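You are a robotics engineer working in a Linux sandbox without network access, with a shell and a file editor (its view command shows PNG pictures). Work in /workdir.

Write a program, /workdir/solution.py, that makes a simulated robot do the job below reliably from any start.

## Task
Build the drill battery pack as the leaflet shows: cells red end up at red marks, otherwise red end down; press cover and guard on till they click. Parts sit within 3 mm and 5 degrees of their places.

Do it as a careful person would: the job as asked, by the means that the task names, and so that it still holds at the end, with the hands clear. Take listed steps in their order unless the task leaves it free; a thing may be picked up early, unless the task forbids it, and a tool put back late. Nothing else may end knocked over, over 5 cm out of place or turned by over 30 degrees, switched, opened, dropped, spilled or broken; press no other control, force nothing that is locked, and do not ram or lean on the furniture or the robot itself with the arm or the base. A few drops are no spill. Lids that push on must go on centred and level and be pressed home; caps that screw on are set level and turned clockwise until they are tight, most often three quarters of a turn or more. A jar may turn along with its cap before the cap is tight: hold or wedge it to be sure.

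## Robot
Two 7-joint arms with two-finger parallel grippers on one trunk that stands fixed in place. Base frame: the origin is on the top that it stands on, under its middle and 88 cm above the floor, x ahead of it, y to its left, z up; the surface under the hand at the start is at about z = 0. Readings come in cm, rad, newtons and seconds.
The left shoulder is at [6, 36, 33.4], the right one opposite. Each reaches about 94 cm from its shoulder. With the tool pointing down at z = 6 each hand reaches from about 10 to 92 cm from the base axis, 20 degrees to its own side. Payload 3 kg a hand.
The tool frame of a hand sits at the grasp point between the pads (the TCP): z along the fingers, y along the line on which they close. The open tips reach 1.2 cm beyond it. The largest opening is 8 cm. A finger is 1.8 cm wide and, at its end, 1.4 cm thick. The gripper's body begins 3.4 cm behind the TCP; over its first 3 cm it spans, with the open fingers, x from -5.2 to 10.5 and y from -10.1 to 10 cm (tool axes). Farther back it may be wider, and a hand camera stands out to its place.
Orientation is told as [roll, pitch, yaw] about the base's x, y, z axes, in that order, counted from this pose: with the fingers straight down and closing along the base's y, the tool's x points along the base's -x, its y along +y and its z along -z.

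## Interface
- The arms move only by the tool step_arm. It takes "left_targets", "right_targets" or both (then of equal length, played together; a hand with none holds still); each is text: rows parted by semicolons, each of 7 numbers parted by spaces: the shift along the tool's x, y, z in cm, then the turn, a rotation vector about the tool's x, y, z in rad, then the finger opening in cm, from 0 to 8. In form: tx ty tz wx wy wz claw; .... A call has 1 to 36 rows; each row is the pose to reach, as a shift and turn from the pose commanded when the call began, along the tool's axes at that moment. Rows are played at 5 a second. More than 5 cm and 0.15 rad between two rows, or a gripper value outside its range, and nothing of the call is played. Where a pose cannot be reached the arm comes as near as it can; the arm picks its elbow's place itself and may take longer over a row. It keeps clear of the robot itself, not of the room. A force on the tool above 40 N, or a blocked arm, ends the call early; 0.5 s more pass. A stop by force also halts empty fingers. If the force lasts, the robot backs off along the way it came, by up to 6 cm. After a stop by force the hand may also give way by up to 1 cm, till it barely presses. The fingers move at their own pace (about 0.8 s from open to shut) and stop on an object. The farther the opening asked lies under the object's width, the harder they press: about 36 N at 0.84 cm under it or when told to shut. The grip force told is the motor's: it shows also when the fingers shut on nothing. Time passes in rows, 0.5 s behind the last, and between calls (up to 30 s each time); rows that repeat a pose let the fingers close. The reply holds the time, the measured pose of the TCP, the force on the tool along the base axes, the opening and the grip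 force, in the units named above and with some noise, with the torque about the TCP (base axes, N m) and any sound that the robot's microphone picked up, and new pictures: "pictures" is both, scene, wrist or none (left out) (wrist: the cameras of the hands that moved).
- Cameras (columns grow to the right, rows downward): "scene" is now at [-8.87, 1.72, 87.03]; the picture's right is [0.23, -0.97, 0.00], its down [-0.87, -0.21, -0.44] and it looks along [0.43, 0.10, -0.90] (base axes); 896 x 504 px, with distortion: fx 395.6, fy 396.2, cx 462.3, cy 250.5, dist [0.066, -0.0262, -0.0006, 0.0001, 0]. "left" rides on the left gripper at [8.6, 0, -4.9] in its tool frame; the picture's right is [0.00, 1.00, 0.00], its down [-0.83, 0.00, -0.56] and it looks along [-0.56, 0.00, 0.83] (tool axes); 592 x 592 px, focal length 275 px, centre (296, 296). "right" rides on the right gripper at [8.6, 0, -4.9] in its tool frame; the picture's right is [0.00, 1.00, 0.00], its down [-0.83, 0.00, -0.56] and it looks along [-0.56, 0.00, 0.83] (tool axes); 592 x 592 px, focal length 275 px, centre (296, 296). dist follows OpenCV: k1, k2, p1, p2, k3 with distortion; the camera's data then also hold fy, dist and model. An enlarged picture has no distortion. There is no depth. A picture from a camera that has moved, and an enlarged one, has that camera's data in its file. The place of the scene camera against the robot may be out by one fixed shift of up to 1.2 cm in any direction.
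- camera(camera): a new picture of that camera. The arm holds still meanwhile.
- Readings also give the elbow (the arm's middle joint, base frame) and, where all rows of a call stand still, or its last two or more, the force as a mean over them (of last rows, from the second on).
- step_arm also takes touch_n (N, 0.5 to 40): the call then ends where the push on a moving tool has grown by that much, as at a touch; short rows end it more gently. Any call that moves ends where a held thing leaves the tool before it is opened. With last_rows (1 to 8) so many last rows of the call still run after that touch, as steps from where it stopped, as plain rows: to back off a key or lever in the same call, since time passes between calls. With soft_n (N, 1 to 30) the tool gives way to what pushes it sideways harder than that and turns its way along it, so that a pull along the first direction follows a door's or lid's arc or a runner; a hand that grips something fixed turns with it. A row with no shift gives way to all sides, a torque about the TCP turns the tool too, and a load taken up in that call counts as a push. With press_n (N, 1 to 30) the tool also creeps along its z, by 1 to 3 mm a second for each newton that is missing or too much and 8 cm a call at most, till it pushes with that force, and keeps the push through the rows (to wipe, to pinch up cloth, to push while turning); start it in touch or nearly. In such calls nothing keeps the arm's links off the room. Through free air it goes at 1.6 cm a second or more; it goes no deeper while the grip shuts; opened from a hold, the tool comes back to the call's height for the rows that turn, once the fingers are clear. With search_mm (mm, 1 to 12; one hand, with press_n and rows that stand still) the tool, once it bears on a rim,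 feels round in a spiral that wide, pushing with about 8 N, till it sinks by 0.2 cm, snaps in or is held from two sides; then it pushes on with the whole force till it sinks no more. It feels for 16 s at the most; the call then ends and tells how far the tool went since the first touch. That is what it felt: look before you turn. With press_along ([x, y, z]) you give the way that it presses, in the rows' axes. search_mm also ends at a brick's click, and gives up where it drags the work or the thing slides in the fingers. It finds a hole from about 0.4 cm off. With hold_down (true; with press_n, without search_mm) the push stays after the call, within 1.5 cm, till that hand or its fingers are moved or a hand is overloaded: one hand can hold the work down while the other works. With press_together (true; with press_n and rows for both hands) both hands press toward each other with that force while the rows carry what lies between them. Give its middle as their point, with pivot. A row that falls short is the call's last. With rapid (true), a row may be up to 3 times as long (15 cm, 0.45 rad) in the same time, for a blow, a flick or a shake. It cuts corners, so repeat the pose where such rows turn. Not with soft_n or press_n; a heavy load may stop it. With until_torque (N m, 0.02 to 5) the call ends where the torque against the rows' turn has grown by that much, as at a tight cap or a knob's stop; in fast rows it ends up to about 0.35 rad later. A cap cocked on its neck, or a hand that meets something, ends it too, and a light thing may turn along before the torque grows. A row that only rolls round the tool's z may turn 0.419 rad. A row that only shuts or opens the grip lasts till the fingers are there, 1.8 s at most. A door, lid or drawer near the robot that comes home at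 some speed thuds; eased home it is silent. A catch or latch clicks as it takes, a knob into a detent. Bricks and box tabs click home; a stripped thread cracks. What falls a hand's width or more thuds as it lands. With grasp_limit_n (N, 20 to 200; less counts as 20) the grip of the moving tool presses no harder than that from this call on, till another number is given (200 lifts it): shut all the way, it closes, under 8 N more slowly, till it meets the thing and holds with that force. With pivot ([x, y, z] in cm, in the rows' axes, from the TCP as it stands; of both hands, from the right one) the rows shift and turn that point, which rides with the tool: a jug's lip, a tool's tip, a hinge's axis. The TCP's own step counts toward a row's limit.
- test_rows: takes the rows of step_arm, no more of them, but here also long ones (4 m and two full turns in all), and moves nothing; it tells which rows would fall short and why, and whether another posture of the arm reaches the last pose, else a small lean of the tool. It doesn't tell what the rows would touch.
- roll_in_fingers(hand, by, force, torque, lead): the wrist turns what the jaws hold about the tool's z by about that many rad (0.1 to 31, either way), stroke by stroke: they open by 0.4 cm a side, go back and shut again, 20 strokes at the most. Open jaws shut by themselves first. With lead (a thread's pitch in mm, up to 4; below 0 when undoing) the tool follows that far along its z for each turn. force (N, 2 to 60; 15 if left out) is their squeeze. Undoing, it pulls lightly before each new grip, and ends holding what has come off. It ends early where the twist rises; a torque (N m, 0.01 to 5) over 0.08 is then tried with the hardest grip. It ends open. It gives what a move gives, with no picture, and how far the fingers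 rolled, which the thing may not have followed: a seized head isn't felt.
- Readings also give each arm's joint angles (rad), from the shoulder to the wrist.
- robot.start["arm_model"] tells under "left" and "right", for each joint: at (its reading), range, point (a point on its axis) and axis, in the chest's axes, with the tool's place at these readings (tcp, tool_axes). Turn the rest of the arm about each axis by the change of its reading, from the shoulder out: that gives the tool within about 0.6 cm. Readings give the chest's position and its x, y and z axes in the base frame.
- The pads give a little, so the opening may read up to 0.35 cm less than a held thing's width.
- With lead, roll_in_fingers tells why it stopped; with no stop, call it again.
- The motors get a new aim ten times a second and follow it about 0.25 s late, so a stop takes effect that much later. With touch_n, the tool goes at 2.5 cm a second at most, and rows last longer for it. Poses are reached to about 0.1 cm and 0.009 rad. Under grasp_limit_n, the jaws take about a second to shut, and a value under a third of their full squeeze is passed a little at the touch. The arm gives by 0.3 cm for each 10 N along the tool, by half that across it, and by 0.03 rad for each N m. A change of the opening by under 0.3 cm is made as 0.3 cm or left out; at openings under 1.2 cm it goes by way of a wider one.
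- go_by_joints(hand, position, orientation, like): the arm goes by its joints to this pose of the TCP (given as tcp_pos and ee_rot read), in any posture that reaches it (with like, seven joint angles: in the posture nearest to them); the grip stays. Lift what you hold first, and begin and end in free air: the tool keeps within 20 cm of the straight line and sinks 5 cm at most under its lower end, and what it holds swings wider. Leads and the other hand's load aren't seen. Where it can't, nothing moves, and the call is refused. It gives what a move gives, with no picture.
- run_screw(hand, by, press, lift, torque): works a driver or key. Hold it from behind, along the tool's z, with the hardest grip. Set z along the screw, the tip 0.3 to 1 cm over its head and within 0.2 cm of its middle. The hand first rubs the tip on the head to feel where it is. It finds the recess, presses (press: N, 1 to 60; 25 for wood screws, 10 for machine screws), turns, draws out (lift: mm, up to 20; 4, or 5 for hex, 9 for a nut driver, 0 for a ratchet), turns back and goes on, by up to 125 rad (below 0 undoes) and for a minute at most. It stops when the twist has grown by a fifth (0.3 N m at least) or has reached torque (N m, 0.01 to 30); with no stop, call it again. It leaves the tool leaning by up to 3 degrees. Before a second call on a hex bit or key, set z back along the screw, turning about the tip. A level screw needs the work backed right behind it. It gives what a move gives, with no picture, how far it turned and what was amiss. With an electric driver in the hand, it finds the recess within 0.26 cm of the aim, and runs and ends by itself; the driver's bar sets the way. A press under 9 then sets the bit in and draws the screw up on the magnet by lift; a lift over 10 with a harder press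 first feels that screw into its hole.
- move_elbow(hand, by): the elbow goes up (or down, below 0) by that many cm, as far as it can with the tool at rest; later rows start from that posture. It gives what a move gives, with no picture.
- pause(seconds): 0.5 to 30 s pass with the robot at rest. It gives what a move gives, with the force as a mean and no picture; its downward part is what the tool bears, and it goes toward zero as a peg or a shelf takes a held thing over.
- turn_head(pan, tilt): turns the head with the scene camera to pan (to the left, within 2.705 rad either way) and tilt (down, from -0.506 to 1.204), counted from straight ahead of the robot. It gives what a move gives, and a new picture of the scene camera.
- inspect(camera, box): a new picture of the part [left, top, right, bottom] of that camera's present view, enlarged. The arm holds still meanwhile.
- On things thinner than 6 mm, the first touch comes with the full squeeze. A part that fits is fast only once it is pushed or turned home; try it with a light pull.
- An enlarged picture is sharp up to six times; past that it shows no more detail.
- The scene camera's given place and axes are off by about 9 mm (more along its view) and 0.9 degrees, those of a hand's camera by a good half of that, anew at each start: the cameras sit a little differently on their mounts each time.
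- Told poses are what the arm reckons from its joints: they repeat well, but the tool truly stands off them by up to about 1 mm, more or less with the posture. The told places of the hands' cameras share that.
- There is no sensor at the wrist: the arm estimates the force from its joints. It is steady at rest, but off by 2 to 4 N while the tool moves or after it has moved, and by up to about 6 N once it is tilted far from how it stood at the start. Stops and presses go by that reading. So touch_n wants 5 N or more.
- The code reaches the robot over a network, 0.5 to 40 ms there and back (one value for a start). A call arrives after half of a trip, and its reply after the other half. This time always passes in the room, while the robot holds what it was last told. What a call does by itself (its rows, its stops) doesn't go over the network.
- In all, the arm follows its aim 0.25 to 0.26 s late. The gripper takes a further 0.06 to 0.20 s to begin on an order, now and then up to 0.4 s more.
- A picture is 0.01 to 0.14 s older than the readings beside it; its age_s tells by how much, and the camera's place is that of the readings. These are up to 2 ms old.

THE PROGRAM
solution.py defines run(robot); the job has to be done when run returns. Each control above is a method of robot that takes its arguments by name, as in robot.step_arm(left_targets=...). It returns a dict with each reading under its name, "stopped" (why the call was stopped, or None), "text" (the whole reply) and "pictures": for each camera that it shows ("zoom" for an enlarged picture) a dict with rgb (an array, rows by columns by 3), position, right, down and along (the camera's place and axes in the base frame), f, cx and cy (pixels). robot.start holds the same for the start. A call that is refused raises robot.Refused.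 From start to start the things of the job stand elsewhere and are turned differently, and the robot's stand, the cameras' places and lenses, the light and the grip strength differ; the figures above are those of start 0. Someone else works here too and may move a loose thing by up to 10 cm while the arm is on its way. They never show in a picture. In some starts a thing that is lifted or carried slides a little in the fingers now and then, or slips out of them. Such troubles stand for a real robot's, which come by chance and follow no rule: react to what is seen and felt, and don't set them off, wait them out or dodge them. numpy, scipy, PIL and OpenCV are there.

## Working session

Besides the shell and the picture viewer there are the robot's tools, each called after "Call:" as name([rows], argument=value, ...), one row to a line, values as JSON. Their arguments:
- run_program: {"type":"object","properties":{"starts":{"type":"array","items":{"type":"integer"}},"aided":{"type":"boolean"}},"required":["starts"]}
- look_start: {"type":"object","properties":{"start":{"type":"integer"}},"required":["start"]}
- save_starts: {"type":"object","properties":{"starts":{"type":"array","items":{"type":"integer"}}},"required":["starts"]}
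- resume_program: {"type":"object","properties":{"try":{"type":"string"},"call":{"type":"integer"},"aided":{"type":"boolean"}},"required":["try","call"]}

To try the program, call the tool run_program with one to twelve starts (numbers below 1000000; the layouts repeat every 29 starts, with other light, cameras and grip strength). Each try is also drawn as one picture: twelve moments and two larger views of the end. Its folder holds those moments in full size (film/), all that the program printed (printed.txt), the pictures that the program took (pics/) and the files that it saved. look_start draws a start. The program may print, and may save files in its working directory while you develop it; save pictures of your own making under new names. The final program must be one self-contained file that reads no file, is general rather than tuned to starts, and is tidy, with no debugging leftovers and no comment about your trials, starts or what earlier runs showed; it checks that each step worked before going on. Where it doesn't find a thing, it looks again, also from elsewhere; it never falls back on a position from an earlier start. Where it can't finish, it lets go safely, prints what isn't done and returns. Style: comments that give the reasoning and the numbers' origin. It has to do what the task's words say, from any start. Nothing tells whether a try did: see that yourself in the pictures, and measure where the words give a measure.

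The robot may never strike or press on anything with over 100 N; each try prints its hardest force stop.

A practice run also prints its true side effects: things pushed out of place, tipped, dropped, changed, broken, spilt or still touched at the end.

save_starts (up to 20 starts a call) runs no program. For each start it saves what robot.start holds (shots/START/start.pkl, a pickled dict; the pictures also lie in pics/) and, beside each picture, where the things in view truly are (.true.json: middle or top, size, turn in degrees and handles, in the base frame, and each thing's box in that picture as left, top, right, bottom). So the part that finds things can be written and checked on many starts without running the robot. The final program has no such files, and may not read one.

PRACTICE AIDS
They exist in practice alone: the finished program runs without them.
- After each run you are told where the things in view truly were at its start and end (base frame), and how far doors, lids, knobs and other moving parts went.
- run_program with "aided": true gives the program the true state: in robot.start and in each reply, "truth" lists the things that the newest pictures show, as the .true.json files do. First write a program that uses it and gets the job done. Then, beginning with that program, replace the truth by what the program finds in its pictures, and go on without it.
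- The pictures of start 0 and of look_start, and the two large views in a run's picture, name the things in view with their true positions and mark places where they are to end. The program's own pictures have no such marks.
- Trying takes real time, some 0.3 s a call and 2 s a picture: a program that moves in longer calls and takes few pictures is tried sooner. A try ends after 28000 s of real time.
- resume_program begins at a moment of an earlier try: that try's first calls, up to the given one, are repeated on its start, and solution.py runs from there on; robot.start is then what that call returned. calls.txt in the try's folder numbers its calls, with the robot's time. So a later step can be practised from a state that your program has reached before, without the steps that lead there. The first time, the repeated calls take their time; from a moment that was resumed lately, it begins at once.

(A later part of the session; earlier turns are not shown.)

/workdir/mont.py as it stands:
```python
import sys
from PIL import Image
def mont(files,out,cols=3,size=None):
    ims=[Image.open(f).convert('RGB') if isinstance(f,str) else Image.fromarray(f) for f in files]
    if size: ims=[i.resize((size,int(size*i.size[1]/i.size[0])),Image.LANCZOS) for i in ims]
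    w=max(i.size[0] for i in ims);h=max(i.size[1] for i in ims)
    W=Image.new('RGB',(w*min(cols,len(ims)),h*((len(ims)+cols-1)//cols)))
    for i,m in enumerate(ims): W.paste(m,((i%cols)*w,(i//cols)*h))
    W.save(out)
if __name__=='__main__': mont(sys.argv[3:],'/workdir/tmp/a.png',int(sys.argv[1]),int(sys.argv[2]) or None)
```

Call:
run_program(starts=[343,344,345,346,347,348,349,350,351,352,353,354])

```text
start 343: the program ran to its end; ended at 490 s after 276 calls; force stops 0; side effects: none; picture: runs/046_start343/film.png
truly, at the start (base frame, cm): pack cell middle [32.3, 34.8, 3.1], turned -90.0 degrees; pack cell middle [32.3, 29.6, 3.1], turned 90.0 degrees; pack cell middle [32.3, 24.4, 3.1], turned -90.0 degrees; pack cell middle [32.3, 19.2, 3.1], turned -90.0 degrees; pack cell middle [32.3, 14.0, 3.1], turned 90.0 degrees; pack cell middle [38.3, 39.4, 2.2], turned -8.0 degrees; pack cell middle [44.4, 28.8, 2.2], turned -170.0 degrees; pack cell middle [38.5, 24.4, 3.1], turned 90.0 degrees; pack cell middle [38.5, 19.2, 3.1], turned 90.0 degrees; pack cell middle [42.8, 13.9, 3.1], turned -155.0 degrees; link plate middle [22.1, -15.5, 3.2], turned -167.0 degrees; pack cover middle [38.7, -19.2, 4.5], turned 103.0 degrees; contact guard middle [35.6, 2.2, 1.7], turned 140.0 degrees; tire inflator plug middle [69.7, 5.0, 20.0], turned -90.0 degrees; hydraulic press ram middle [57.0, 62.0, 26.8], slid to 0.0 (shut 0.0, open 7.0); ball pressurizer cap middle [65.0, 27.0, 22.8], turned 90.0 degrees
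truly, at the end (base frame, cm): link plate middle [27.8, 3.1, 7.8], turned -90.0 degrees; pack cover middle [27.8, 3.0, 5.7], turned -90.0 degrees; contact guard middle [27.8, 0.4, 10.1], turned 90.0 degrees; arbor press lever middle [60.0, -47.3, 35.0], turned to -0.0 degrees (shut 0.0, open 110.0); hydraulic press ram middle [57.0, 62.0, 26.8], slid to 0.0 (shut 0.0, open 7.0); battery pack leaflet middle [24.3, 66.4, 13.3], turned -77.0 degrees; arbor press ram middle [65.0, -54.0, 24.8], slid to -0.0 (shut 0.0, open 6.0); maple block middle [32.0, -54.0, 3.5], turned 100.0 degrees
truly, parts that move: hydraulic press ram slides from 0 (shut) to 70 (open) mm: 0 at the start, 0 to 0 on the way, 0 at the end; tire inflator pressure dial turns from 0 (shut) to 120 (open) degrees: 0 at the start, 0 to 0 on the way, 0 at the end; arbor press lever turns from 0 (shut) to 110 (open) degrees: -0 at the start, -0 to -0 on the way, -0 at the end; tire inflator start button slides from 0 (shut) to 4 (open) mm: -0 at the start, -0 to -0 on the way, -0 at the end; arbor press ram slides from 0 (shut) to 60 (open) mm: -0 at the start, -0 to -0 on the way, -0 at the end
The pack is built.

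start 344: the program ran to its end; ended at 547 s after 300 calls; force stops 0; side effects: none; picture: runs/046_start344/film.png
truly, at the start (base frame, cm): pack cell middle [36.7, 48.7, 2.2], turned -85.0 degrees; pack cell middle [32.3, 39.6, 3.1], turned 90.0 degrees; pack cell middle [32.3, 34.4, 3.1], turned -90.0 degrees; pack cell middle [32.3, 29.2, 3.1], turned -90.0 degrees; pack cell middle [32.3, 24.0, 3.1], turned 90.0 degrees; pack cell middle [38.5, 44.8, 3.1], turned -90.0 degrees; pack cell middle [38.5, 39.6, 3.1], turned -90.0 degrees; pack cell middle [38.5, 34.4, 3.1], turned 90.0 degrees; pack cell middle [38.5, 29.2, 3.1], turned 90.0 degrees; pack cell middle [38.4, 17.6, 3.1], turned 168.0 degrees; link plate middle [21.0, -11.4, 3.2], turned -132.0 degrees; pack cover middle [37.4, -9.2, 4.5], turned -90.0 degrees; contact guard middle [35.7, 8.8, 1.7], turned -61.0 degrees; tire inflator air chuck middle [54.0, 2.0, 14.3], turned -90.0 degrees; tire inflator middle [53.8, 10.0, 8.2], turned -90.0 degrees; tire inflator start button middle [47.9, 10.0, 4.8], slid to -0.0 (shut 0.0, open 0.4)
truly, at the end (base frame, cm): link plate middle [27.9, 13.1, 7.8], turned -90.0 degrees; pack cover middle [27.8, 13.1, 5.7], turned -90.0 degrees; contact guard middle [27.8, 10.5, 10.1], turned 90.0 degrees; arbor press lever middle [59.9, -37.3, 35.0], turned to -0.0 degrees (shut 0.0, open 110.0); hydraulic press ram middle [57.0, 72.0, 26.8], slid to 0.0 (shut 0.0, open 7.0); bench vise moving jaw middle [34.0, -73.4, 8.7], slid to 0.0 (shut -4.0, open 5.9); battery pack leaflet middle [23.6, 75.4, 13.3], turned -64.0 degrees
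truly, parts that move: tire inflator start button slides from 0 (shut) to 4 (open) mm: -0 at the start, -0 to -0 on the way, -0 at the end; tire inflator pressure dial turns from 0 (shut) to 120 (open) degrees: 0 at the start, 0 to 0 on the way, 0 at the end; hydraulic press ram slides from 0 (shut) to 70 (open) mm: 0 at the start, 0 to 0 on the way, 0 at the end; arbor press lever turns from 0 (shut) to 110 (open) degrees: -0 at the start, -0 to -0 on the way, -0 at the end; bench vise moving jaw slides from -40 (shut) to 59 (open) mm: 0 at the start, 0 to 0 on the way, 0 at the end; spanners drawer slides from 0 (shut) to 352 (open) mm: 0 at the start, 0 to 0 on the way, 0 at the end
Trouble: there is no room to take the guard this way.
The pack is built.

start 345: the program ran to its end; ended at 616 s after 321 calls; force stops 0; side effects: none; picture: runs/046_start345/film.png
truly, at the start (base frame, cm): pack cell middle [32.3, 44.8, 3.1], turned -90.0 degrees; pack cell middle [32.3, 39.6, 3.1], turned 90.0 degrees; pack cell middle [32.3, 34.4, 3.1], turned -90.0 degrees; pack cell middle [32.3, 29.2, 3.1], turned -90.0 degrees; pack cell middle [32.3, 24.0, 3.1], turned 90.0 degrees; pack cell middle [42.9, 45.3, 3.1], turned -130.0 degrees; pack cell middle [44.3, 35.6, 2.2], turned -136.0 degrees; pack cell middle [38.5, 34.4, 3.1], turned 90.0 degrees; pack cell middle [38.5, 29.2, 3.1], turned 90.0 degrees; pack cell middle [45.3, 15.3, 1.1], turned -86.0 degrees; link plate middle [21.9, -6.7, 3.2], turned -153.0 degrees; pack cover middle [37.4, -17.1, 4.5], turned 101.0 degrees; tire inflator air chuck middle [54.0, 2.0, 14.3], turned -90.0 degrees; hydraulic press ram middle [57.0, 72.0, 26.8], slid to 0.0 (shut 0.0, open 7.0);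 tire inflator plug middle [69.7, 15.0, 20.0], turned -90.0 degrees; tire inflator middle [53.8, 10.0, 8.2], turned -90.0 degrees
truly, at the end (base frame, cm): link plate middle [27.8, 13.0, 7.8], turned -90.0 degrees; pack cover middle [27.8, 13.0, 5.7], turned -90.0 degrees; contact guard middle [27.8, 10.4, 10.1], turned 90.0 degrees; arbor press lever middle [59.9, -37.3, 35.0], turned to -0.0 degrees (shut 0.0, open 110.0); hydraulic press ram middle [57.0, 72.0, 26.8], slid to 0.0 (shut 0.0, open 7.0); bench vise moving jaw middle [34.0, -73.4, 8.7], slid to 0.0 (shut -4.0, open 5.9); battery pack leaflet middle [22.1, 72.9, 13.3], turned -61.0 degrees
truly, parts that move: hydraulic press ram slides from 0 (shut) to 70 (open) mm: 0 at the start, 0 to 0 on the way, 0 at the end; tire inflator start button slides from 0 (shut) to 4 (open) mm: -0 at the start, -0 to -0 on the way, -0 at the end; arbor press lever turns from 0 (shut) to 110 (open) degrees: -0 at the start, -0 to -0 on the way, -0 at the end; tire inflator pressure dial turns from 0 (shut) to 120 (open) degrees: 0 at the start, 0 to 0 on the way, 0 at the end; bench vise moving jaw slides from -40 (shut) to 59 (open) mm: 0 at the start, 0 to 0 on the way, 0 at the end; arbor press ram slides from 0 (shut) to 60 (open) mm: -0 at the start, -0 to -0 on the way, -0 at the end
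Trouble: there is no room to take the cell this way.
The pack is built.

start 346: the program ran to its end; ended at 534 s after 290 calls; force stops 0; side effects: none; picture: runs/046_start346/film.png
truly, at the start (base frame, cm): pack cell middle [32.3, 44.8, 3.1], turned -90.0 degrees; pack cell middle [32.3, 39.6, 3.1], turned 90.0 degrees; pack cell middle [32.3, 34.4, 3.1], turned -90.0 degrees; pack cell middle [32.3, 29.2, 3.1], turned -90.0 degrees; pack cell middle [32.3, 24.0, 3.1], turned 90.0 degrees; pack cell middle [38.5, 44.8, 3.1], turned -90.0 degrees; pack cell middle [41.5, 39.5, 3.1], turned -135.0 degrees; pack cell middle [38.5, 34.4, 3.1], turned 90.0 degrees; pack cell middle [38.5, 29.2, 3.1], turned 90.0 degrees; pack cell middle [40.0, 17.1, 3.1], turned 3.0 degrees; link plate middle [19.2, -7.8, 3.0], turned -43.0 degrees; pack cover middle [37.4, -9.2, 4.5], turned -90.0 degrees; contact guard middle [19.3, 28.2, 1.2], turned 86.0 degrees; tire inflator air chuck middle [54.0, 2.0, 14.3], turned -90.0 degrees; tire inflator plug middle [69.7, 15.0, 20.0], turned -90.0 degrees; tire inflator middle [53.8, 10.0, 8.2], turned -90.0 degrees
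truly, at the end (base frame, cm): link plate middle [27.8, 13.1, 7.8], turned -90.0 degrees; pack cover middle [27.8, 13.1, 5.7], turned -90.0 degrees; contact guard middle [27.8, 10.5, 10.1], turned 90.0 degrees; arbor press lever middle [59.9, -37.3, 35.0], turned to -0.0 degrees (shut 0.0, open 110.0); hydraulic press ram middle [57.0, 72.0, 26.8], slid to 0.0 (shut 0.0, open 7.0); bench vise moving jaw middle [34.0, -73.4, 8.7], slid to 0.0 (shut -4.0, open 5.9)
truly, parts that move: tire inflator start button slides from 0 (shut) to 4 (open) mm: -0 at the start, -0 to -0 on the way, -0 at the end; tire inflator pressure dial turns from 0 (shut) to 120 (open) degrees: 0 at the start, 0 to 0 on the way, 0 at the end; hydraulic press ram slides from 0 (shut) to 70 (open) mm: 0 at the start, 0 to 0 on the way, 0 at the end; arbor press lever turns from 0 (shut) to 110 (open) degrees: -0 at the start, -0 to -0 on the way, -0 at the end; bench vise moving jaw slides from -40 (shut) to 59 (open) mm: 0 at the start, 0 to 0 on the way, 0 at the end; locks drawer slides from 0 (shut) to 352 (open) mm: 0 at the start, 0 to 0 on the way, 0 at the end
The pack is built.

start 347: the program ran to its end; ended at 597 s after 304 calls; force stops 0; side effects: none; picture: runs/046_start347/film.png
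truly, at the start (base frame, cm): pack cell middle [32.3, 44.8, 3.1], turned -90.0 degrees; pack cell middle [32.3, 39.6, 3.1], turned 90.0 degrees; pack cell middle [32.3, 34.4, 3.1], turned -90.0 degrees; pack cell middle [32.3, 29.2, 3.1], turned -90.0 degrees; pack cell middle [32.3, 24.0, 3.1], turned 90.0 degrees; pack cell middle [38.5, 44.8, 3.1], turned -90.0 degrees; pack cell middle [38.5, 39.6, 3.1], turned -90.0 degrees; pack cell middle [38.5, 34.4, 3.1], turned 90.0 degrees; pack cell middle [38.5, 29.2, 3.1], turned 90.0 degrees; pack cell middle [39.9, 20.9, 3.1], turned -53.0 degrees; link plate middle [18.6, -10.6, 3.0], turned 33.0 degrees; pack cover middle [37.4, -9.2, 4.5], turned -90.0 degrees; contact guard middle [20.2, 31.2, 1.5], turned 29.0 degrees; tire inflator air chuck middle [54.0, 2.0, 14.3], turned -90.0 degrees; tire inflator plug middle [69.7, 15.0, 20.0], turned -90.0 degrees; tire inflator middle [53.8, 10.0, 8.2], turned -90.0 degrees
truly, at the end (base frame, cm): link plate middle [27.8, 13.1, 7.8], turned -90.0 degrees; pack cover middle [27.8, 13.1, 5.7], turned -90.0 degrees; contact guard middle [27.8, 10.5, 10.1], turned 90.0 degrees; arbor press lever middle [59.9, -37.3, 35.0], turned to -0.0 degrees (shut 0.0, open 110.0); hydraulic press ram middle [57.0, 72.0, 26.8], slid to 0.0 (shut 0.0, open 7.0); bench vise moving jaw middle [34.0, -73.4, 8.7], slid to 0.0 (shut -4.0, open 5.9)
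truly, parts that move: hydraulic press ram slides from 0 (shut) to 70 (open) mm: 0 at the start, 0 to 0 on the way, 0 at the end; tire inflator pressure dial turns from 0 (shut) to 120 (open) degrees: 0 at the start, 0 to 0 on the way, 0 at the end; tire inflator start button slides from 0 (shut) to 4 (open) mm: -0 at the start, -0 to -0 on the way, -0 at the end; arbor press lever turns from 0 (shut) to 110 (open) degrees: -0 at the start, -0 to -0 on the way, -0 at the end; bench vise moving jaw slides from -40 (shut) to 59 (open) mm: 0 at the start, 0 to 0 on the way, 0 at the end
Trouble: there is no room to take the guard this way.
The pack is built.

start 348: the program ran to its end; ended at 625 s after 313 calls; force stops 0; side effects: none; picture: runs/046_start348/film.png
truly, at the start (base frame, cm): pack cell middle [31.5, 50.6, 1.1], turned 177.0 degrees; pack cell middle [32.3, 39.6, 3.1], turned 90.0 degrees; pack cell middle [32.3, 34.4, 3.1], turned -90.0 degrees; pack cell middle [32.3, 29.2, 3.1], turned -90.0 degrees; pack cell middle [32.3, 24.0, 3.1], turned 90.0 degrees; pack cell middle [38.5, 44.8, 3.1], turned -90.0 degrees; pack cell middle [47.0, 39.3, 1.1], turned 91.0 degrees; pack cell middle [38.5, 34.4, 3.1], turned 90.0 degrees; pack cell middle [38.5, 29.2, 3.1], turned 90.0 degrees; pack cell middle [42.7, 17.4, 3.1], turned 23.0 degrees; link plate middle [18.1, -5.4, 3.0], turned -19.0 degrees; pack cover middle [39.8, -9.2, 4.5], turned -94.0 degrees; contact guard middle [41.7, 4.6, 1.7], turned 141.0 degrees; tire inflator plug middle [69.7, 15.0, 20.0], turned -90.0 degrees; tire inflator air chuck middle [54.0, 2.0, 14.3], turned -90.0 degrees; tire inflator middle [53.8, 10.0, 8.2], turned -90.0 degrees
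truly, at the end (base frame, cm): link plate middle [27.8, 13.0, 7.8], turned -90.0 degrees; pack cover middle [27.8, 13.0, 5.7], turned -89.0 degrees; contact guard middle [27.9, 10.4, 10.1], turned 90.0 degrees; arbor press lever middle [59.9, -37.3, 35.0], turned to -0.0 degrees (shut 0.0, open 110.0); hydraulic press ram middle [57.0, 72.0, 26.8], slid to 0.0 (shut 0.0, open 7.0); bench vise moving jaw middle [34.0, -73.4, 8.7], slid to 0.0 (shut -4.0, open 5.9)
truly, parts that move: tire inflator pressure dial turns from 0 (shut) to 120 (open) degrees: 0 at the start, 0 to 0 on the way, 0 at the end; hydraulic press ram slides from 0 (shut) to 70 (open) mm: 0 at the start, 0 to 0 on the way, 0 at the end; tire inflator start button slides from 0 (shut) to 4 (open) mm: -0 at the start, -0 to -0 on the way, -0 at the end; bench vise moving jaw slides from -40 (shut) to 59 (open) mm: 0 at the start, 0 to 0 on the way, 0 at the end; measuring drawer slides from 0 (shut) to 352 (open) mm: 0 at the start, 0 to 0 on the way, 0 at the end; arbor press lever turns from 0 (shut) to 110 (open) degrees: -0 at the start, -0 to -0 on the way, -0 at the end
The pack is built.

start 349: the program ran to its end; ended at 436 s after 262 calls; force stops 0; side effects: none; picture: runs/046_start349/film.png
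truly, at the start (base frame, cm): pack cell middle [32.3, 39.8, 3.1], turned -90.0 degrees; pack cell middle [32.3, 34.6, 3.1], turned 90.0 degrees; pack cell middle [32.3, 29.4, 3.1], turned -90.0 degrees; pack cell middle [32.3, 24.2, 3.1], turned -90.0 degrees; pack cell middle [32.3, 19.0, 3.1], turned 90.0 degrees; pack cell middle [44.2, 44.4, 2.2], turned -126.0 degrees; pack cell middle [42.6, 37.3, 3.1], turned 66.0 degrees; pack cell middle [38.5, 29.4, 3.1], turned 90.0 degrees; pack cell middle [38.5, 24.2, 3.1], turned 90.0 degrees; pack cell middle [41.3, 16.2, 3.1], turned -123.0 degrees; link plate middle [20.7, -15.2, 3.2], turned 59.0 degrees; pack cover middle [39.2, -17.6, 4.5], turned -95.0 degrees; contact guard middle [20.7, 28.6, 1.7], turned -88.0 degrees; tire inflator air chuck middle [54.0, -3.0, 14.3], turned -90.0 degrees; tire inflator plug middle [69.7, 10.0, 20.0], turned -90.0 degrees; hydraulic press ram middle [57.0, 67.0, 26.8], slid to 0.0 (shut 0.0, open 7.0)
truly, at the end (base frame, cm): pack cell middle [25.8, 2.8, 3.4], turned -94.0 degrees; pack cell middle [25.8, 10.6, 3.4], turned 23.0 degrees; pack cell middle [25.8, 5.4, 3.4], turned 126.0 degrees; pack cell middle [25.8, 8.0, 3.4], turned -65.0 degrees; pack cell middle [25.8, 13.3, 3.4], turned -63.0 degrees; link plate middle [27.9, 8.1, 7.8], turned -90.0 degrees; pack cover middle [27.9, 8.0, 5.7], turned -90.0 degrees; contact guard middle [27.9, 5.4, 10.1], turned -90.0 degrees; arbor press lever middle [59.9, -42.3, 35.0], turned to -0.0 degrees (shut 0.0, open 110.0); hydraulic press ram middle [57.0, 67.0, 26.8], slid to 0.0 (shut 0.0, open 7.0); battery pack leaflet middle [20.7, 71.8, 13.3], turned -56.0 degrees; arbor press ram middle [65.0, -49.0, 24.8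], slid to -0.0 (shut 0.0, open 6.0)
truly, parts that move: hydraulic press ram slides from 0 (shut) to 70 (open) mm: 0 at the start, 0 to 0 on the way, 0 at the end; tire inflator start button slides from 0 (shut) to 4 (open) mm: -0 at the start, -0 to -0 on the way, -0 at the end; tire inflator pressure dial turns from 0 (shut) to 120 (open) degrees: 0 at the start, 0 to 0 on the way, 0 at the end; locks drawer slides from 0 (shut) to 352 (open) mm: 0 at the start, 0 to 0 on the way, 0 at the end; arbor press lever turns from 0 (shut) to 110 (open) degrees: -0 at the start, -0 to -0 on the way, -0 at the end; arbor press ram slides from 0 (shut) to 60 (open) mm: -0 at the start, -0 to -0 on the way, -0 at the end
The pack is built.

start 350: the program ran to its end; ended at 564 s after 312 calls; force stops 0; side effects: none; picture: runs/046_start350/film.png
truly, at the start (base frame, cm): pack cell middle [28.9, 45.4, 3.1], turned -98.0 degrees; pack cell middle [32.3, 39.6, 3.1], turned 90.0 degrees; pack cell middle [32.3, 34.4, 3.1], turned -90.0 degrees; pack cell middle [32.3, 29.2, 3.1], turned -90.0 degrees; pack cell middle [32.3, 24.0, 3.1], turned 90.0 degrees; pack cell middle [46.9, 45.9, 1.1], turned 90.0 degrees; pack cell middle [42.6, 37.9, 3.1], turned -40.0 degrees; pack cell middle [38.5, 34.4, 3.1], turned 90.0 degrees; pack cell middle [38.5, 29.2, 3.1], turned 90.0 degrees; pack cell middle [46.0, 14.9, 1.1], turned 89.0 degrees; link plate middle [22.2, -9.1, 3.2], turned -164.0 degrees; pack cover middle [37.4, -9.2, 4.5], turned -90.0 degrees; contact guard middle [23.9, 41.4, 1.7], turned 108.0 degrees; tire inflator air chuck middle [54.0, 2.0, 14.3], turned -90.0 degrees; tire inflator plug middle [69.7, 15.0, 20.0], turned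 -90.0 degrees; tire inflator middle [53.8, 10.0, 8.2], turned -90.0 degrees
truly, at the end (base frame, cm): link plate middle [27.9, 13.0, 7.8], turned -90.0 degrees; pack cover middle [27.9, 13.0, 5.7], turned -90.0 degrees; contact guard middle [27.9, 10.4, 10.1], turned 90.0 degrees; arbor press lever middle [59.9, -37.3, 35.0], turned to -0.0 degrees (shut 0.0, open 110.0); hydraulic press ram middle [57.0, 72.0, 26.8], slid to 0.0 (shut 0.0, open 7.0); bench vise moving jaw middle [34.0, -73.4, 8.7], slid to 0.0 (shut -4.0, open 5.9)
truly, parts that move: tire inflator start button slides from 0 (shut) to 4 (open) mm: -0 at the start, -0 to -0 on the way, -0 at the end; tire inflator pressure dial turns from 0 (shut) to 120 (open) degrees: 0 at the start, 0 to 0 on the way, 0 at the end; hydraulic press ram slides from 0 (shut) to 70 (open) mm: 0 at the start, 0 to 0 on the way, 0 at the end; arbor press lever turns from 0 (shut) to 110 (open) degrees: -0 at the start, -0 to -0 on the way, -0 at the end; bench vise moving jaw slides from -40 (shut) to 59 (open) mm: 0 at the start, 0 to 0 on the way, 0 at the end; measuring drawer slides from 0 (shut) to 352 (open) mm: 0 at the start, 0 to 0 on the way, 0 at the end; spanners drawer slides from 0 (shut) to 352 (open) mm: 0 at the start, 0 to 0 on the way, 0 at the end
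The pack is built.

start 351: the program ran to its end; ended at 1356 s after 497 calls; force stops 0; side effects: none; picture: runs/046_start351/film.png
truly, at the start (base frame, cm): pack cell middle [32.3, 44.8, 3.1], turned -90.0 degrees; pack cell middle [32.3, 39.6, 3.1], turned 90.0 degrees; pack cell middle [32.3, 34.4, 3.1], turned -90.0 degrees; pack cell middle [32.3, 29.2, 3.1], turned -90.0 degrees; pack cell middle [32.3, 24.0, 3.1], turned 90.0 degrees; pack cell middle [38.5, 44.8, 3.1], turned -90.0 degrees; pack cell middle [38.5, 39.6, 3.1], turned -90.0 degrees; pack cell middle [38.5, 34.4, 3.1], turned 90.0 degrees; pack cell middle [38.5, 29.2, 3.1], turned 90.0 degrees; pack cell middle [36.4, 20.0, 3.1], turned -80.0 degrees; link plate middle [22.8, -16.3, 3.2], turned 88.0 degrees; pack cover middle [37.9, -6.1, 4.5], turned 83.0 degrees; contact guard middle [44.5, 13.7, 1.3], turned -65.0 degrees; tire inflator plug middle [69.7, 15.0, 20.0], turned -90.0 degrees; tire inflator air chuck middle [54.0, 2.0, 14.3], turned -90.0 degrees; tire inflator middle [53.8, 10.0, 8.2], turned -90.0 degrees
truly, at the end (base frame, cm): pack cell middle [25.7, 13.0, 3.5], turned -166.0 degrees; pack cell middle [25.7, 15.7, 3.5], turned -81.0 degrees; pack cell middle [25.7, 18.3, 3.5], turned -85.0 degrees; pack cell middle [29.8, 10.4, 3.5], turned -96.0 degrees; pack cell middle [29.9, 18.3, 3.5], turned 48.0 degrees; pack cell middle [25.7, 10.4, 3.5], turned 95.0 degrees; pack cell middle [58.7, 38.8, 1.1], turned 158.0 degrees; pack cell middle [29.8, 7.7, 3.5], turned 36.0 degrees; pack cell middle [29.8, 13.0, 3.5], turned 71.0 degrees; pack cell middle [29.8, 15.7, 3.5], turned 152.0 degrees; link plate middle [22.8, -16.3,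 3.2], turned 88.0 degrees; pack cover middle [37.9, -6.1, 4.5], turned 83.0 degrees; contact guard middle [24.3, -1.2, 1.7], turned 119.0 degrees; arbor press lever middle [59.9, -37.3, 35.0], turned to -0.0 degrees (shut 0.0, open 110.0); hydraulic press ram middle [57.0, 72.0, 26.8], slid to 0.0 (shut 0.0, open 7.0); bench vise moving jaw middle [34.0, -73.4, 8.7], slid to 0.0 (shut -4.0, open 5.9)
truly, parts that move: tire inflator pressure dial turns from 0 (shut) to 120 (open) degrees: 0 at the start, 0 to 0 on the way, 0 at the end; tire inflator start button slides from 0 (shut) to 4 (open) mm: -0 at the start, -0 to -0 on the way, -0 at the end; hydraulic press ram slides from 0 (shut) to 70 (open) mm: 0 at the start, 0 to 0 on the way, 0 at the end; arbor press lever turns from 0 (shut) to 110 (open) degrees: -0 at the start, -0 to -0 on the way, -0 at the end; bench vise moving jaw slides from -40 (shut) to 59 (open) mm: 0 at the start, 0 to 0 on the way, 0 at the end
Trouble: the cell slipped out of the right hand.
Trouble: the right hand has no room to set the cell down.
Trouble: the cell is not where it was.
Trouble: no hand can take the cell.
Trouble: no hand can take the cell.
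Trouble: no hand can take the cell.
Trouble: no hand can take the cell.
Trouble: no hand can take the cell.
Trouble: no hand can take the cell.
Trouble: no hand can take the cell.
Trouble: no hand can take the cell.
Not done: 1 of the cells, the plate, the cover, the guard.

start 352: the program ran to its end; ended at 568 s after 314 calls; force stops 0; side effects: none; picture: runs/046_start352/film.png
truly, at the start (base frame, cm): pack cell middle [32.3, 44.8, 3.1], turned -90.0 degrees; pack cell middle [32.3, 39.6, 3.1], turned 90.0 degrees; pack cell middle [28.8, 34.6, 3.1], turned -135.0 degrees; pack cell middle [29.0, 28.0, 3.1], turned 154.0 degrees; pack cell middle [32.3, 24.0, 3.1], turned 90.0 degrees; pack cell middle [44.3, 37.4, 2.2], turned 171.0 degrees; pack cell middle [38.5, 39.6, 3.1], turned -90.0 degrees; pack cell middle [38.5, 34.4, 3.1], turned 90.0 degrees; pack cell middle [38.5, 29.2, 3.1], turned 90.0 degrees; pack cell middle [37.0, 12.9, 3.1], turned -93.0 degrees; link plate middle [22.1, -10.9, 3.2], turned 17.0 degrees; pack cover middle [37.4, -9.2, 4.5], turned -90.0 degrees; contact guard middle [35.4, 18.3, 1.7], turned 53.0 degrees; tire inflator air chuck middle [54.0, 2.0, 14.3], turned -90.0 degrees; tire inflator plug middle [69.7, 15.0, 20.0], turned -90.0 degrees; tire inflator middle [53.8, 10.0, 8.2], turned -90.0 degrees
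truly, at the end (base frame, cm): link plate middle [27.8, 13.1, 7.8], turned -90.0 degrees; pack cover middle [27.8, 13.1, 5.7], turned -90.0 degrees; contact guard middle [27.8, 10.5, 10.1], turned -90.0 degrees; arbor press lever middle [59.9, -37.3, 35.0], turned to -0.0 degrees (shut 0.0, open 110.0); hydraulic press ram middle [57.0, 72.0, 26.8], slid to 0.0 (shut 0.0, open 7.0); bench vise moving jaw middle [34.0, -73.4, 8.7], slid to 0.0 (shut -4.0, open 5.9); battery pack leaflet middle [21.5, 72.9, 13.3], turned -68.0 degrees
truly, parts that move: tire inflator start button slides from 0 (shut) to 4 (open) mm: -0 at the start, -0 to -0 on the way, -0 at the end; arbor press lever turns from 0 (shut) to 110 (open) degrees: -0 at the start, -0 to -0 on the way, -0 at the end; tire inflator pressure dial turns from 0 (shut) to 120 (open) degrees: 0 at the start, 0 to 0 on the way, 0 at the end; hydraulic press ram slides from 0 (shut) to 70 (open) mm: 0 at the start, 0 to 0 on the way, 0 at the end; bench vise moving jaw slides from -40 (shut) to 59 (open) mm: 0 at the start, 0 to 0 on the way, 0 at the end
Trouble: the cell slipped out of the right hand.
The pack is built.

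start 353: the program ran to its end; ended at 545 s after 308 calls; force stops 0; side effects: none; picture: runs/046_start353/film.png
truly, at the start (base frame, cm): pack cell middle [28.2, 44.2, 3.1], turned 72.0 degrees; pack cell middle [32.3, 39.6, 3.1], turned 90.0 degrees; pack cell middle [32.3, 34.4, 3.1], turned -90.0 degrees; pack cell middle [32.3, 29.2, 3.1], turned -90.0 degrees; pack cell middle [32.3, 24.0, 3.1], turned 90.0 degrees; pack cell middle [38.5, 44.8, 3.1], turned -90.0 degrees; pack cell middle [42.6, 40.1, 3.1], turned -98.0 degrees; pack cell middle [38.5, 34.4, 3.1], turned 90.0 degrees; pack cell middle [38.5, 29.2, 3.1], turned 90.0 degrees; pack cell middle [41.0, 16.9, 3.1], turned -155.0 degrees; link plate middle [22.6, -11.1, 3.2], turned -169.0 degrees; pack cover middle [37.4, -9.2, 4.5], turned -90.0 degrees; contact guard middle [44.6, 44.6, 1.2], turned -77.0 degrees; tire inflator air chuck middle [54.0, 2.0, 14.3], turned -90.0 degrees; tire inflator plug middle [69.7, 15.0, 20.0], turned -90.0 degrees; tire inflator middle [53.8, 10.0, 8.2], turned -90.0 degrees
truly, at the end (base frame, cm): link plate middle [27.9, 13.1, 7.8], turned -90.0 degrees; pack cover middle [27.8, 13.0, 5.7], turned -90.0 degrees; contact guard middle [27.8, 10.4, 10.1], turned 90.0 degrees; arbor press lever middle [59.9, -37.3, 35.0], turned to -0.0 degrees (shut 0.0, open 110.0); hydraulic press ram middle [57.0, 72.0, 26.8], slid to 0.0 (shut 0.0, open 7.0); bench vise moving jaw middle [34.0, -73.4, 8.7], slid to 0.0 (shut -4.0, open 5.9); battery pack leaflet middle [19.8, 74.7, 13.3], turned -56.0 degrees
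truly, parts that move: tire inflator pressure dial turns from 0 (shut) to 120 (open) degrees: 0 at the start, 0 to 0 on the way, 0 at the end; tire inflator start button slides from 0 (shut) to 4 (open) mm: -0 at the start, -0 to -0 on the way, -0 at the end; hydraulic press ram slides from 0 (shut) to 70 (open) mm: 0 at the start, 0 to 0 on the way, 0 at the end; arbor press lever turns from 0 (shut) to 110 (open) degrees: -0 at the start, -0 to -0 on the way, -0 at the end; bench vise moving jaw slides from -40 (shut) to 59 (open) mm: 0 at the start, 0 to 0 on the way, 0 at the end
The pack is built.

start 354: the program ran to its end; ended at 464 s after 270 calls; force stops 0; side effects: none; picture: runs/046_start354/film.png
truly, at the start (base frame, cm): pack cell middle [29.2, 46.1, 3.1], turned 121.0 degrees; pack cell middle [32.3, 39.6, 3.1], turned 90.0 degrees; pack cell middle [32.3, 34.4, 3.1], turned -90.0 degrees; pack cell middle [32.3, 29.2, 3.1], turned -90.0 degrees; pack cell middle [32.3, 24.0, 3.1], turned 90.0 degrees; pack cell middle [42.2, 46.5, 3.1], turned -89.0 degrees; pack cell middle [38.5, 39.6, 3.1], turned -90.0 degrees; pack cell middle [38.5, 34.4, 3.1], turned 90.0 degrees; pack cell middle [38.5, 29.2, 3.1], turned 90.0 degrees; pack cell middle [37.9, 17.4, 3.1], turned 5.0 degrees; link plate middle [19.9, -6.7, 3.1], turned 87.0 degrees; pack cover middle [40.3, -11.3, 4.5], turned 88.0 degrees; contact guard middle [42.9, 20.7, 1.7], turned 87.0 degrees; tire inflator plug middle [69.7, 15.0, 20.0], turned -90.0 degrees; tire inflator air chuck middle [54.0, 2.0, 14.3], turned -90.0 degrees; hydraulic press ram middle [57.0, 72.0, 26.8], slid to 0.0 (shut 0.0, open 7.0)
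truly, at the end (base frame, cm): pack cell middle [25.8, 7.7, 3.4], turned 45.0 degrees; link plate middle [27.9, 13.0, 7.8], turned -90.0 degrees; pack cover middle [27.8, 13.0, 5.7], turned -90.0 degrees; contact guard middle [27.8, 10.4, 10.1], turned 90.0 degrees; arbor press lever middle [59.9, -37.3, 35.0], turned to -0.0 degrees (shut 0.0, open 110.0); hydraulic press ram middle [57.0, 72.0, 26.8], slid to 0.0 (shut 0.0, open 7.0); bench vise moving jaw middle [34.0, -73.4, 8.7], slid to 0.0 (shut -4.0, open 5.9)
truly, parts that move: hydraulic press ram slides from 0 (shut) to 70 (open) mm: 0 at the start, 0 to 0 on the way, 0 at the end; tire inflator pressure dial turns from 0 (shut) to 120 (open) degrees: 0 at the start, 0 to 0 on the way, 0 at the end; arbor press lever turns from 0 (shut) to 110 (open) degrees: -0 at the start, -0 to -0 on the way, -0 at the end; tire inflator start button slides from 0 (shut) to 4 (open) mm: -0 at the start, -0 to -0 on the way, -0 at the end; bench vise moving jaw slides from -40 (shut) to 59 (open) mm: 0 at the start, 0 to 0 on the way, 0 at the end
The pack is built.
```

View /workdir/runs/046_start351/film.png

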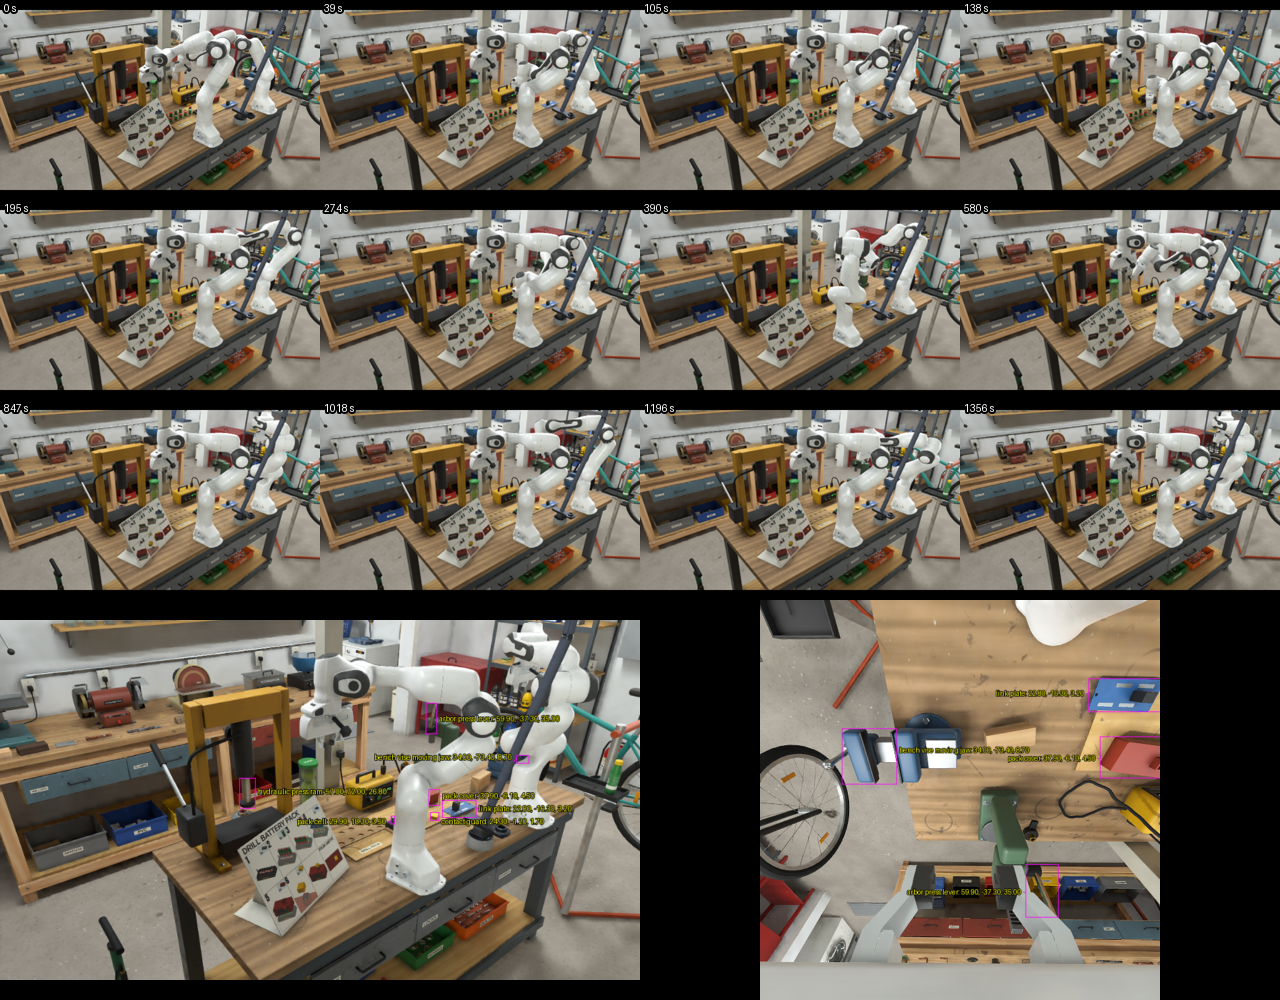

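```bash
cd /workdir; ls runs/046_start351 runs/046_start351/film; ls runs/046_start351/pics | wc -l; ls runs/046_start351/pics | tail -30; wc -l runs/046_start351/calls.txt; cut -c1-170 runs/046_start351/calls.txt | tail -40
```

```text
runs/046_start351:
calls.txt
film
film.png
pics
printed.txt
solution.py

runs/046_start351/film:
00_0s.png
01_39s.png
02_105s.png
03_138s.png
04_195s.png
05_274s.png
06_390s.png
07_580s.png
08_847s.png
09_1018s.png
10_1196s.png
11_1356s.png
268
506_left.json
506_left.png
508_left.json
508_left.png
510_left.json
510_left.png
516_right.json
516_right.png
520_zoom.json
520_zoom.png
522_right.json
522_right.png
524_right.json
524_right.png
526_right.json
526_right.png
528_right.json
528_right.png
530_right.json
530_right.png
536_left.json
536_left.png
538_left.json
538_left.png
540_left.json
540_left.png
542_left.json
542_left.png
547_right.json
547_right.png
494 runs/046_start351/calls.txt
455 1162.0 s go_by_joints
456 1162.1 s camera
457 1193.8 s go_by_joints
458 1195.8 s go_by_joints
459 1201.0 s go_by_joints
460 1204.5 s go_by_joints
461 1204.5 s camera
462 1226.9 s test_rows
463 1228.2 s step_arm
464 1233.7 s go_by_joints
465 1233.7 s inspect
466 1238.5 s go_by_joints
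467 1238.5 s camera
468 1240.5 s go_by_joints
469 1240.5 s camera
470 1242.4 s go_by_joints
471 1242.4 s camera
472 1246.8 s go_by_joints
473 1246.8 s camera
474 1248.9 s go_by_joints
475 1248.9 s camera
476 1260.1 s go_by_joints
477 1261.4 s go_by_joints
478 1264.4 s go_by_joints
479 1268.3 s go_by_joints
480 1268.3 s camera
481 1270.0 s go_by_joints
482 1270.0 s camera
483 1273.9 s go_by_joints
484 1273.9 s camera
485 1275.2 s go_by_joints
486 1275.2 s camera
487 1306.9 s go_by_joints
488 1308.9 s go_by_joints
489 1314.0 s go_by_joints
490 1317.5 s go_by_joints
491 1317.5 s camera
492 1348.8 s go_by_joints
493 1352.3 s go_by_joints
494 1356.1 s go_by_joints
```

```bash
cd /workdir && python mont.py 2 592 runs/046_start351/pics/540_left.png runs/046_start351/pics/542_left.png runs/046_start351/pics/547_right.png runs/046_start351/pics/538_left.png; cat runs/046_start351/pics/547_right.json | head -c 600; echo; ls runs/046_start351/pics | grep json | tr '\n' ' '; cat t_sv.py | head -50
```

```text
{"position": [46.12, 38.7, 43.57], "right": [0.7058, -0.7084, -0.0012], "down": [-0.7084, -0.7058, -0.0014], "along": [0.0002, 0.0019, -1.0], "f": 274.6, "cx": 296.0, "cy": 296.0, "age_s": 0.024}
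000_left.json 000_right.json 000_scene.json 007_left.json 009_zoom.json 012_zoom.json 014_zoom.json 017_left.json 019_left.json 022_left.json 024_left.json 029_right.json 031_zoom.json 034_zoom.json 036_zoom.json 039_right.json 041_right.json 043_right.json 046_right.json 048_right.json 052_right.json 072_right.json 081_zoom.json 088_right.json 098_zoom.json 105_right.json 114_zoom.json 121_right.json 130_zoom.json 139_left.json 148_zoom.json 160_right.json 168_zoom.json 179_right.json 194_zoom.json 200_right.json 209_zoom.json 214_right.json 216_right.json 218_right.json 220_right.json 222_right.json 229_left.json 238_zoom.json 246_left.json 261_zoom.json 272_zoom.json 285_right.json 293_zoom.json 295_right.json 297_right.json 299_right.json 301_right.json 303_right.json 309_left.json 311_left.json 313_left.json 315_left.json 319_left.json 328_zoom.json 337_right.json 342_zoom.json 344_right.json 346_right.json 348_right.json 350_right.json 352_right.json 355_right.json 359_zoom.json 362_right.json 364_right.json 366_right.json 368_right.json 370_right.json 375_left.json 377_left.json 380_left.json 382_left.json 388_right.json 392_zoom.json 394_right.json 397_right.json 399_right.json 401_right.json 403_right.json 408_left.json 410_left.json 412_left.json 414_left.json 420_right.json 425_zoom.json 427_right.json 429_right.json 431_right.json 433_right.json 435_right.json 440_left.json 442_left.json 444_left.json 446_left.json 452_right.json 456_zoom.json 458_right.json 460_right.json 462_right.json 465_right.json 467_right.json 472_left.json 474_left.json 476_left.json 478_left.json 484_right.json 488_zoom.json 490_right.json 492_right.json 494_right.json 496_right.json 499_right.json 504_left.json 506_left.json 508_left.json 510_left.json 516_right.json 520_zoom.json 522_right.json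 524_right.json 526_right.json 528_right.json 530_right.json 536_left.json 538_left.json 540_left.json 542_left.json 547_right.json # replays surveys offline through Job.survey; saves tmp/st/start<K>/state.pkl
from t_cal2 import *
exec(open('/workdir/src/f_job.py').read())
_settle=Scene.settle; SH=[]
def settle(s,views,kind,guess):
    r=_settle(s,views,kind,guess); SH.append((kind[:2],round(r[1],2))); return r
Scene.settle=settle
def replay(d):
    k=int(d.split('start')[1]); r=Rb(); r.start=pickle.load(open(f'shots/{k%29}/start.pkl','rb')); job=Job(r); vs=run_views(d); t0=time.time()
    first=[]
    for arm in job.arms:
        f=f'{d}/pics/000_{arm.side}.json'; p=json.load(open(f)); p['rgb']=np.array(Image.open(f[:-4]+'png').convert('RGB'))
        axes=Rotation.from_matrix(np.array([p['right'],p['down'],p['along']]).T).as_matrix()@CAMERA_AXES.T
        first.append(View(p,pose(p['position']-axes@CAMERA_PLACE,axes),8,arm.camera))
        def look(points=None,arm=arm):
            v=vs.pop(0); assert v.side==arm.side[0]; v.camera=arm.camera; return v
        arm.look=look
    job.visit=lambda *a:True; SH.clear()
    views=first+job.calibrate(job.left,0)+job.calibrate(job.right,0)
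    job.scene=Scene(job.right.case); ok=job.find_parts(views,[])
    print(k,k%29,ok,[round((heading(a.case)+PI/2)*1e3,1) for a in job.arms],' '.join('%s%.2f'%(a if a!='ce' else '',b) for a,b in SH),'%.0fs'%(time.time()-t0),flush=True)
    st=dict(arms=[dict(mount=a.camera.mount, balance=a.camera.balance, case=a.case, parked=a.parked) for a in job.arms], red_up=job.red_up, hues=job.scene.hues, others=job.scene.others,
              parts=[(p.kind, p.frame) for p in job.scene.parts], done={}, free=np.packbits(job.scene.free))
    os.makedirs(f'tmp/st/start{k}',exist_ok=True); pickle.dump(st,open(f'tmp/st/start{k}/state.pkl','wb'))
    return job,views
if __name__=='__main__':
    for d in sys.argv[1:]: replay(d)
```

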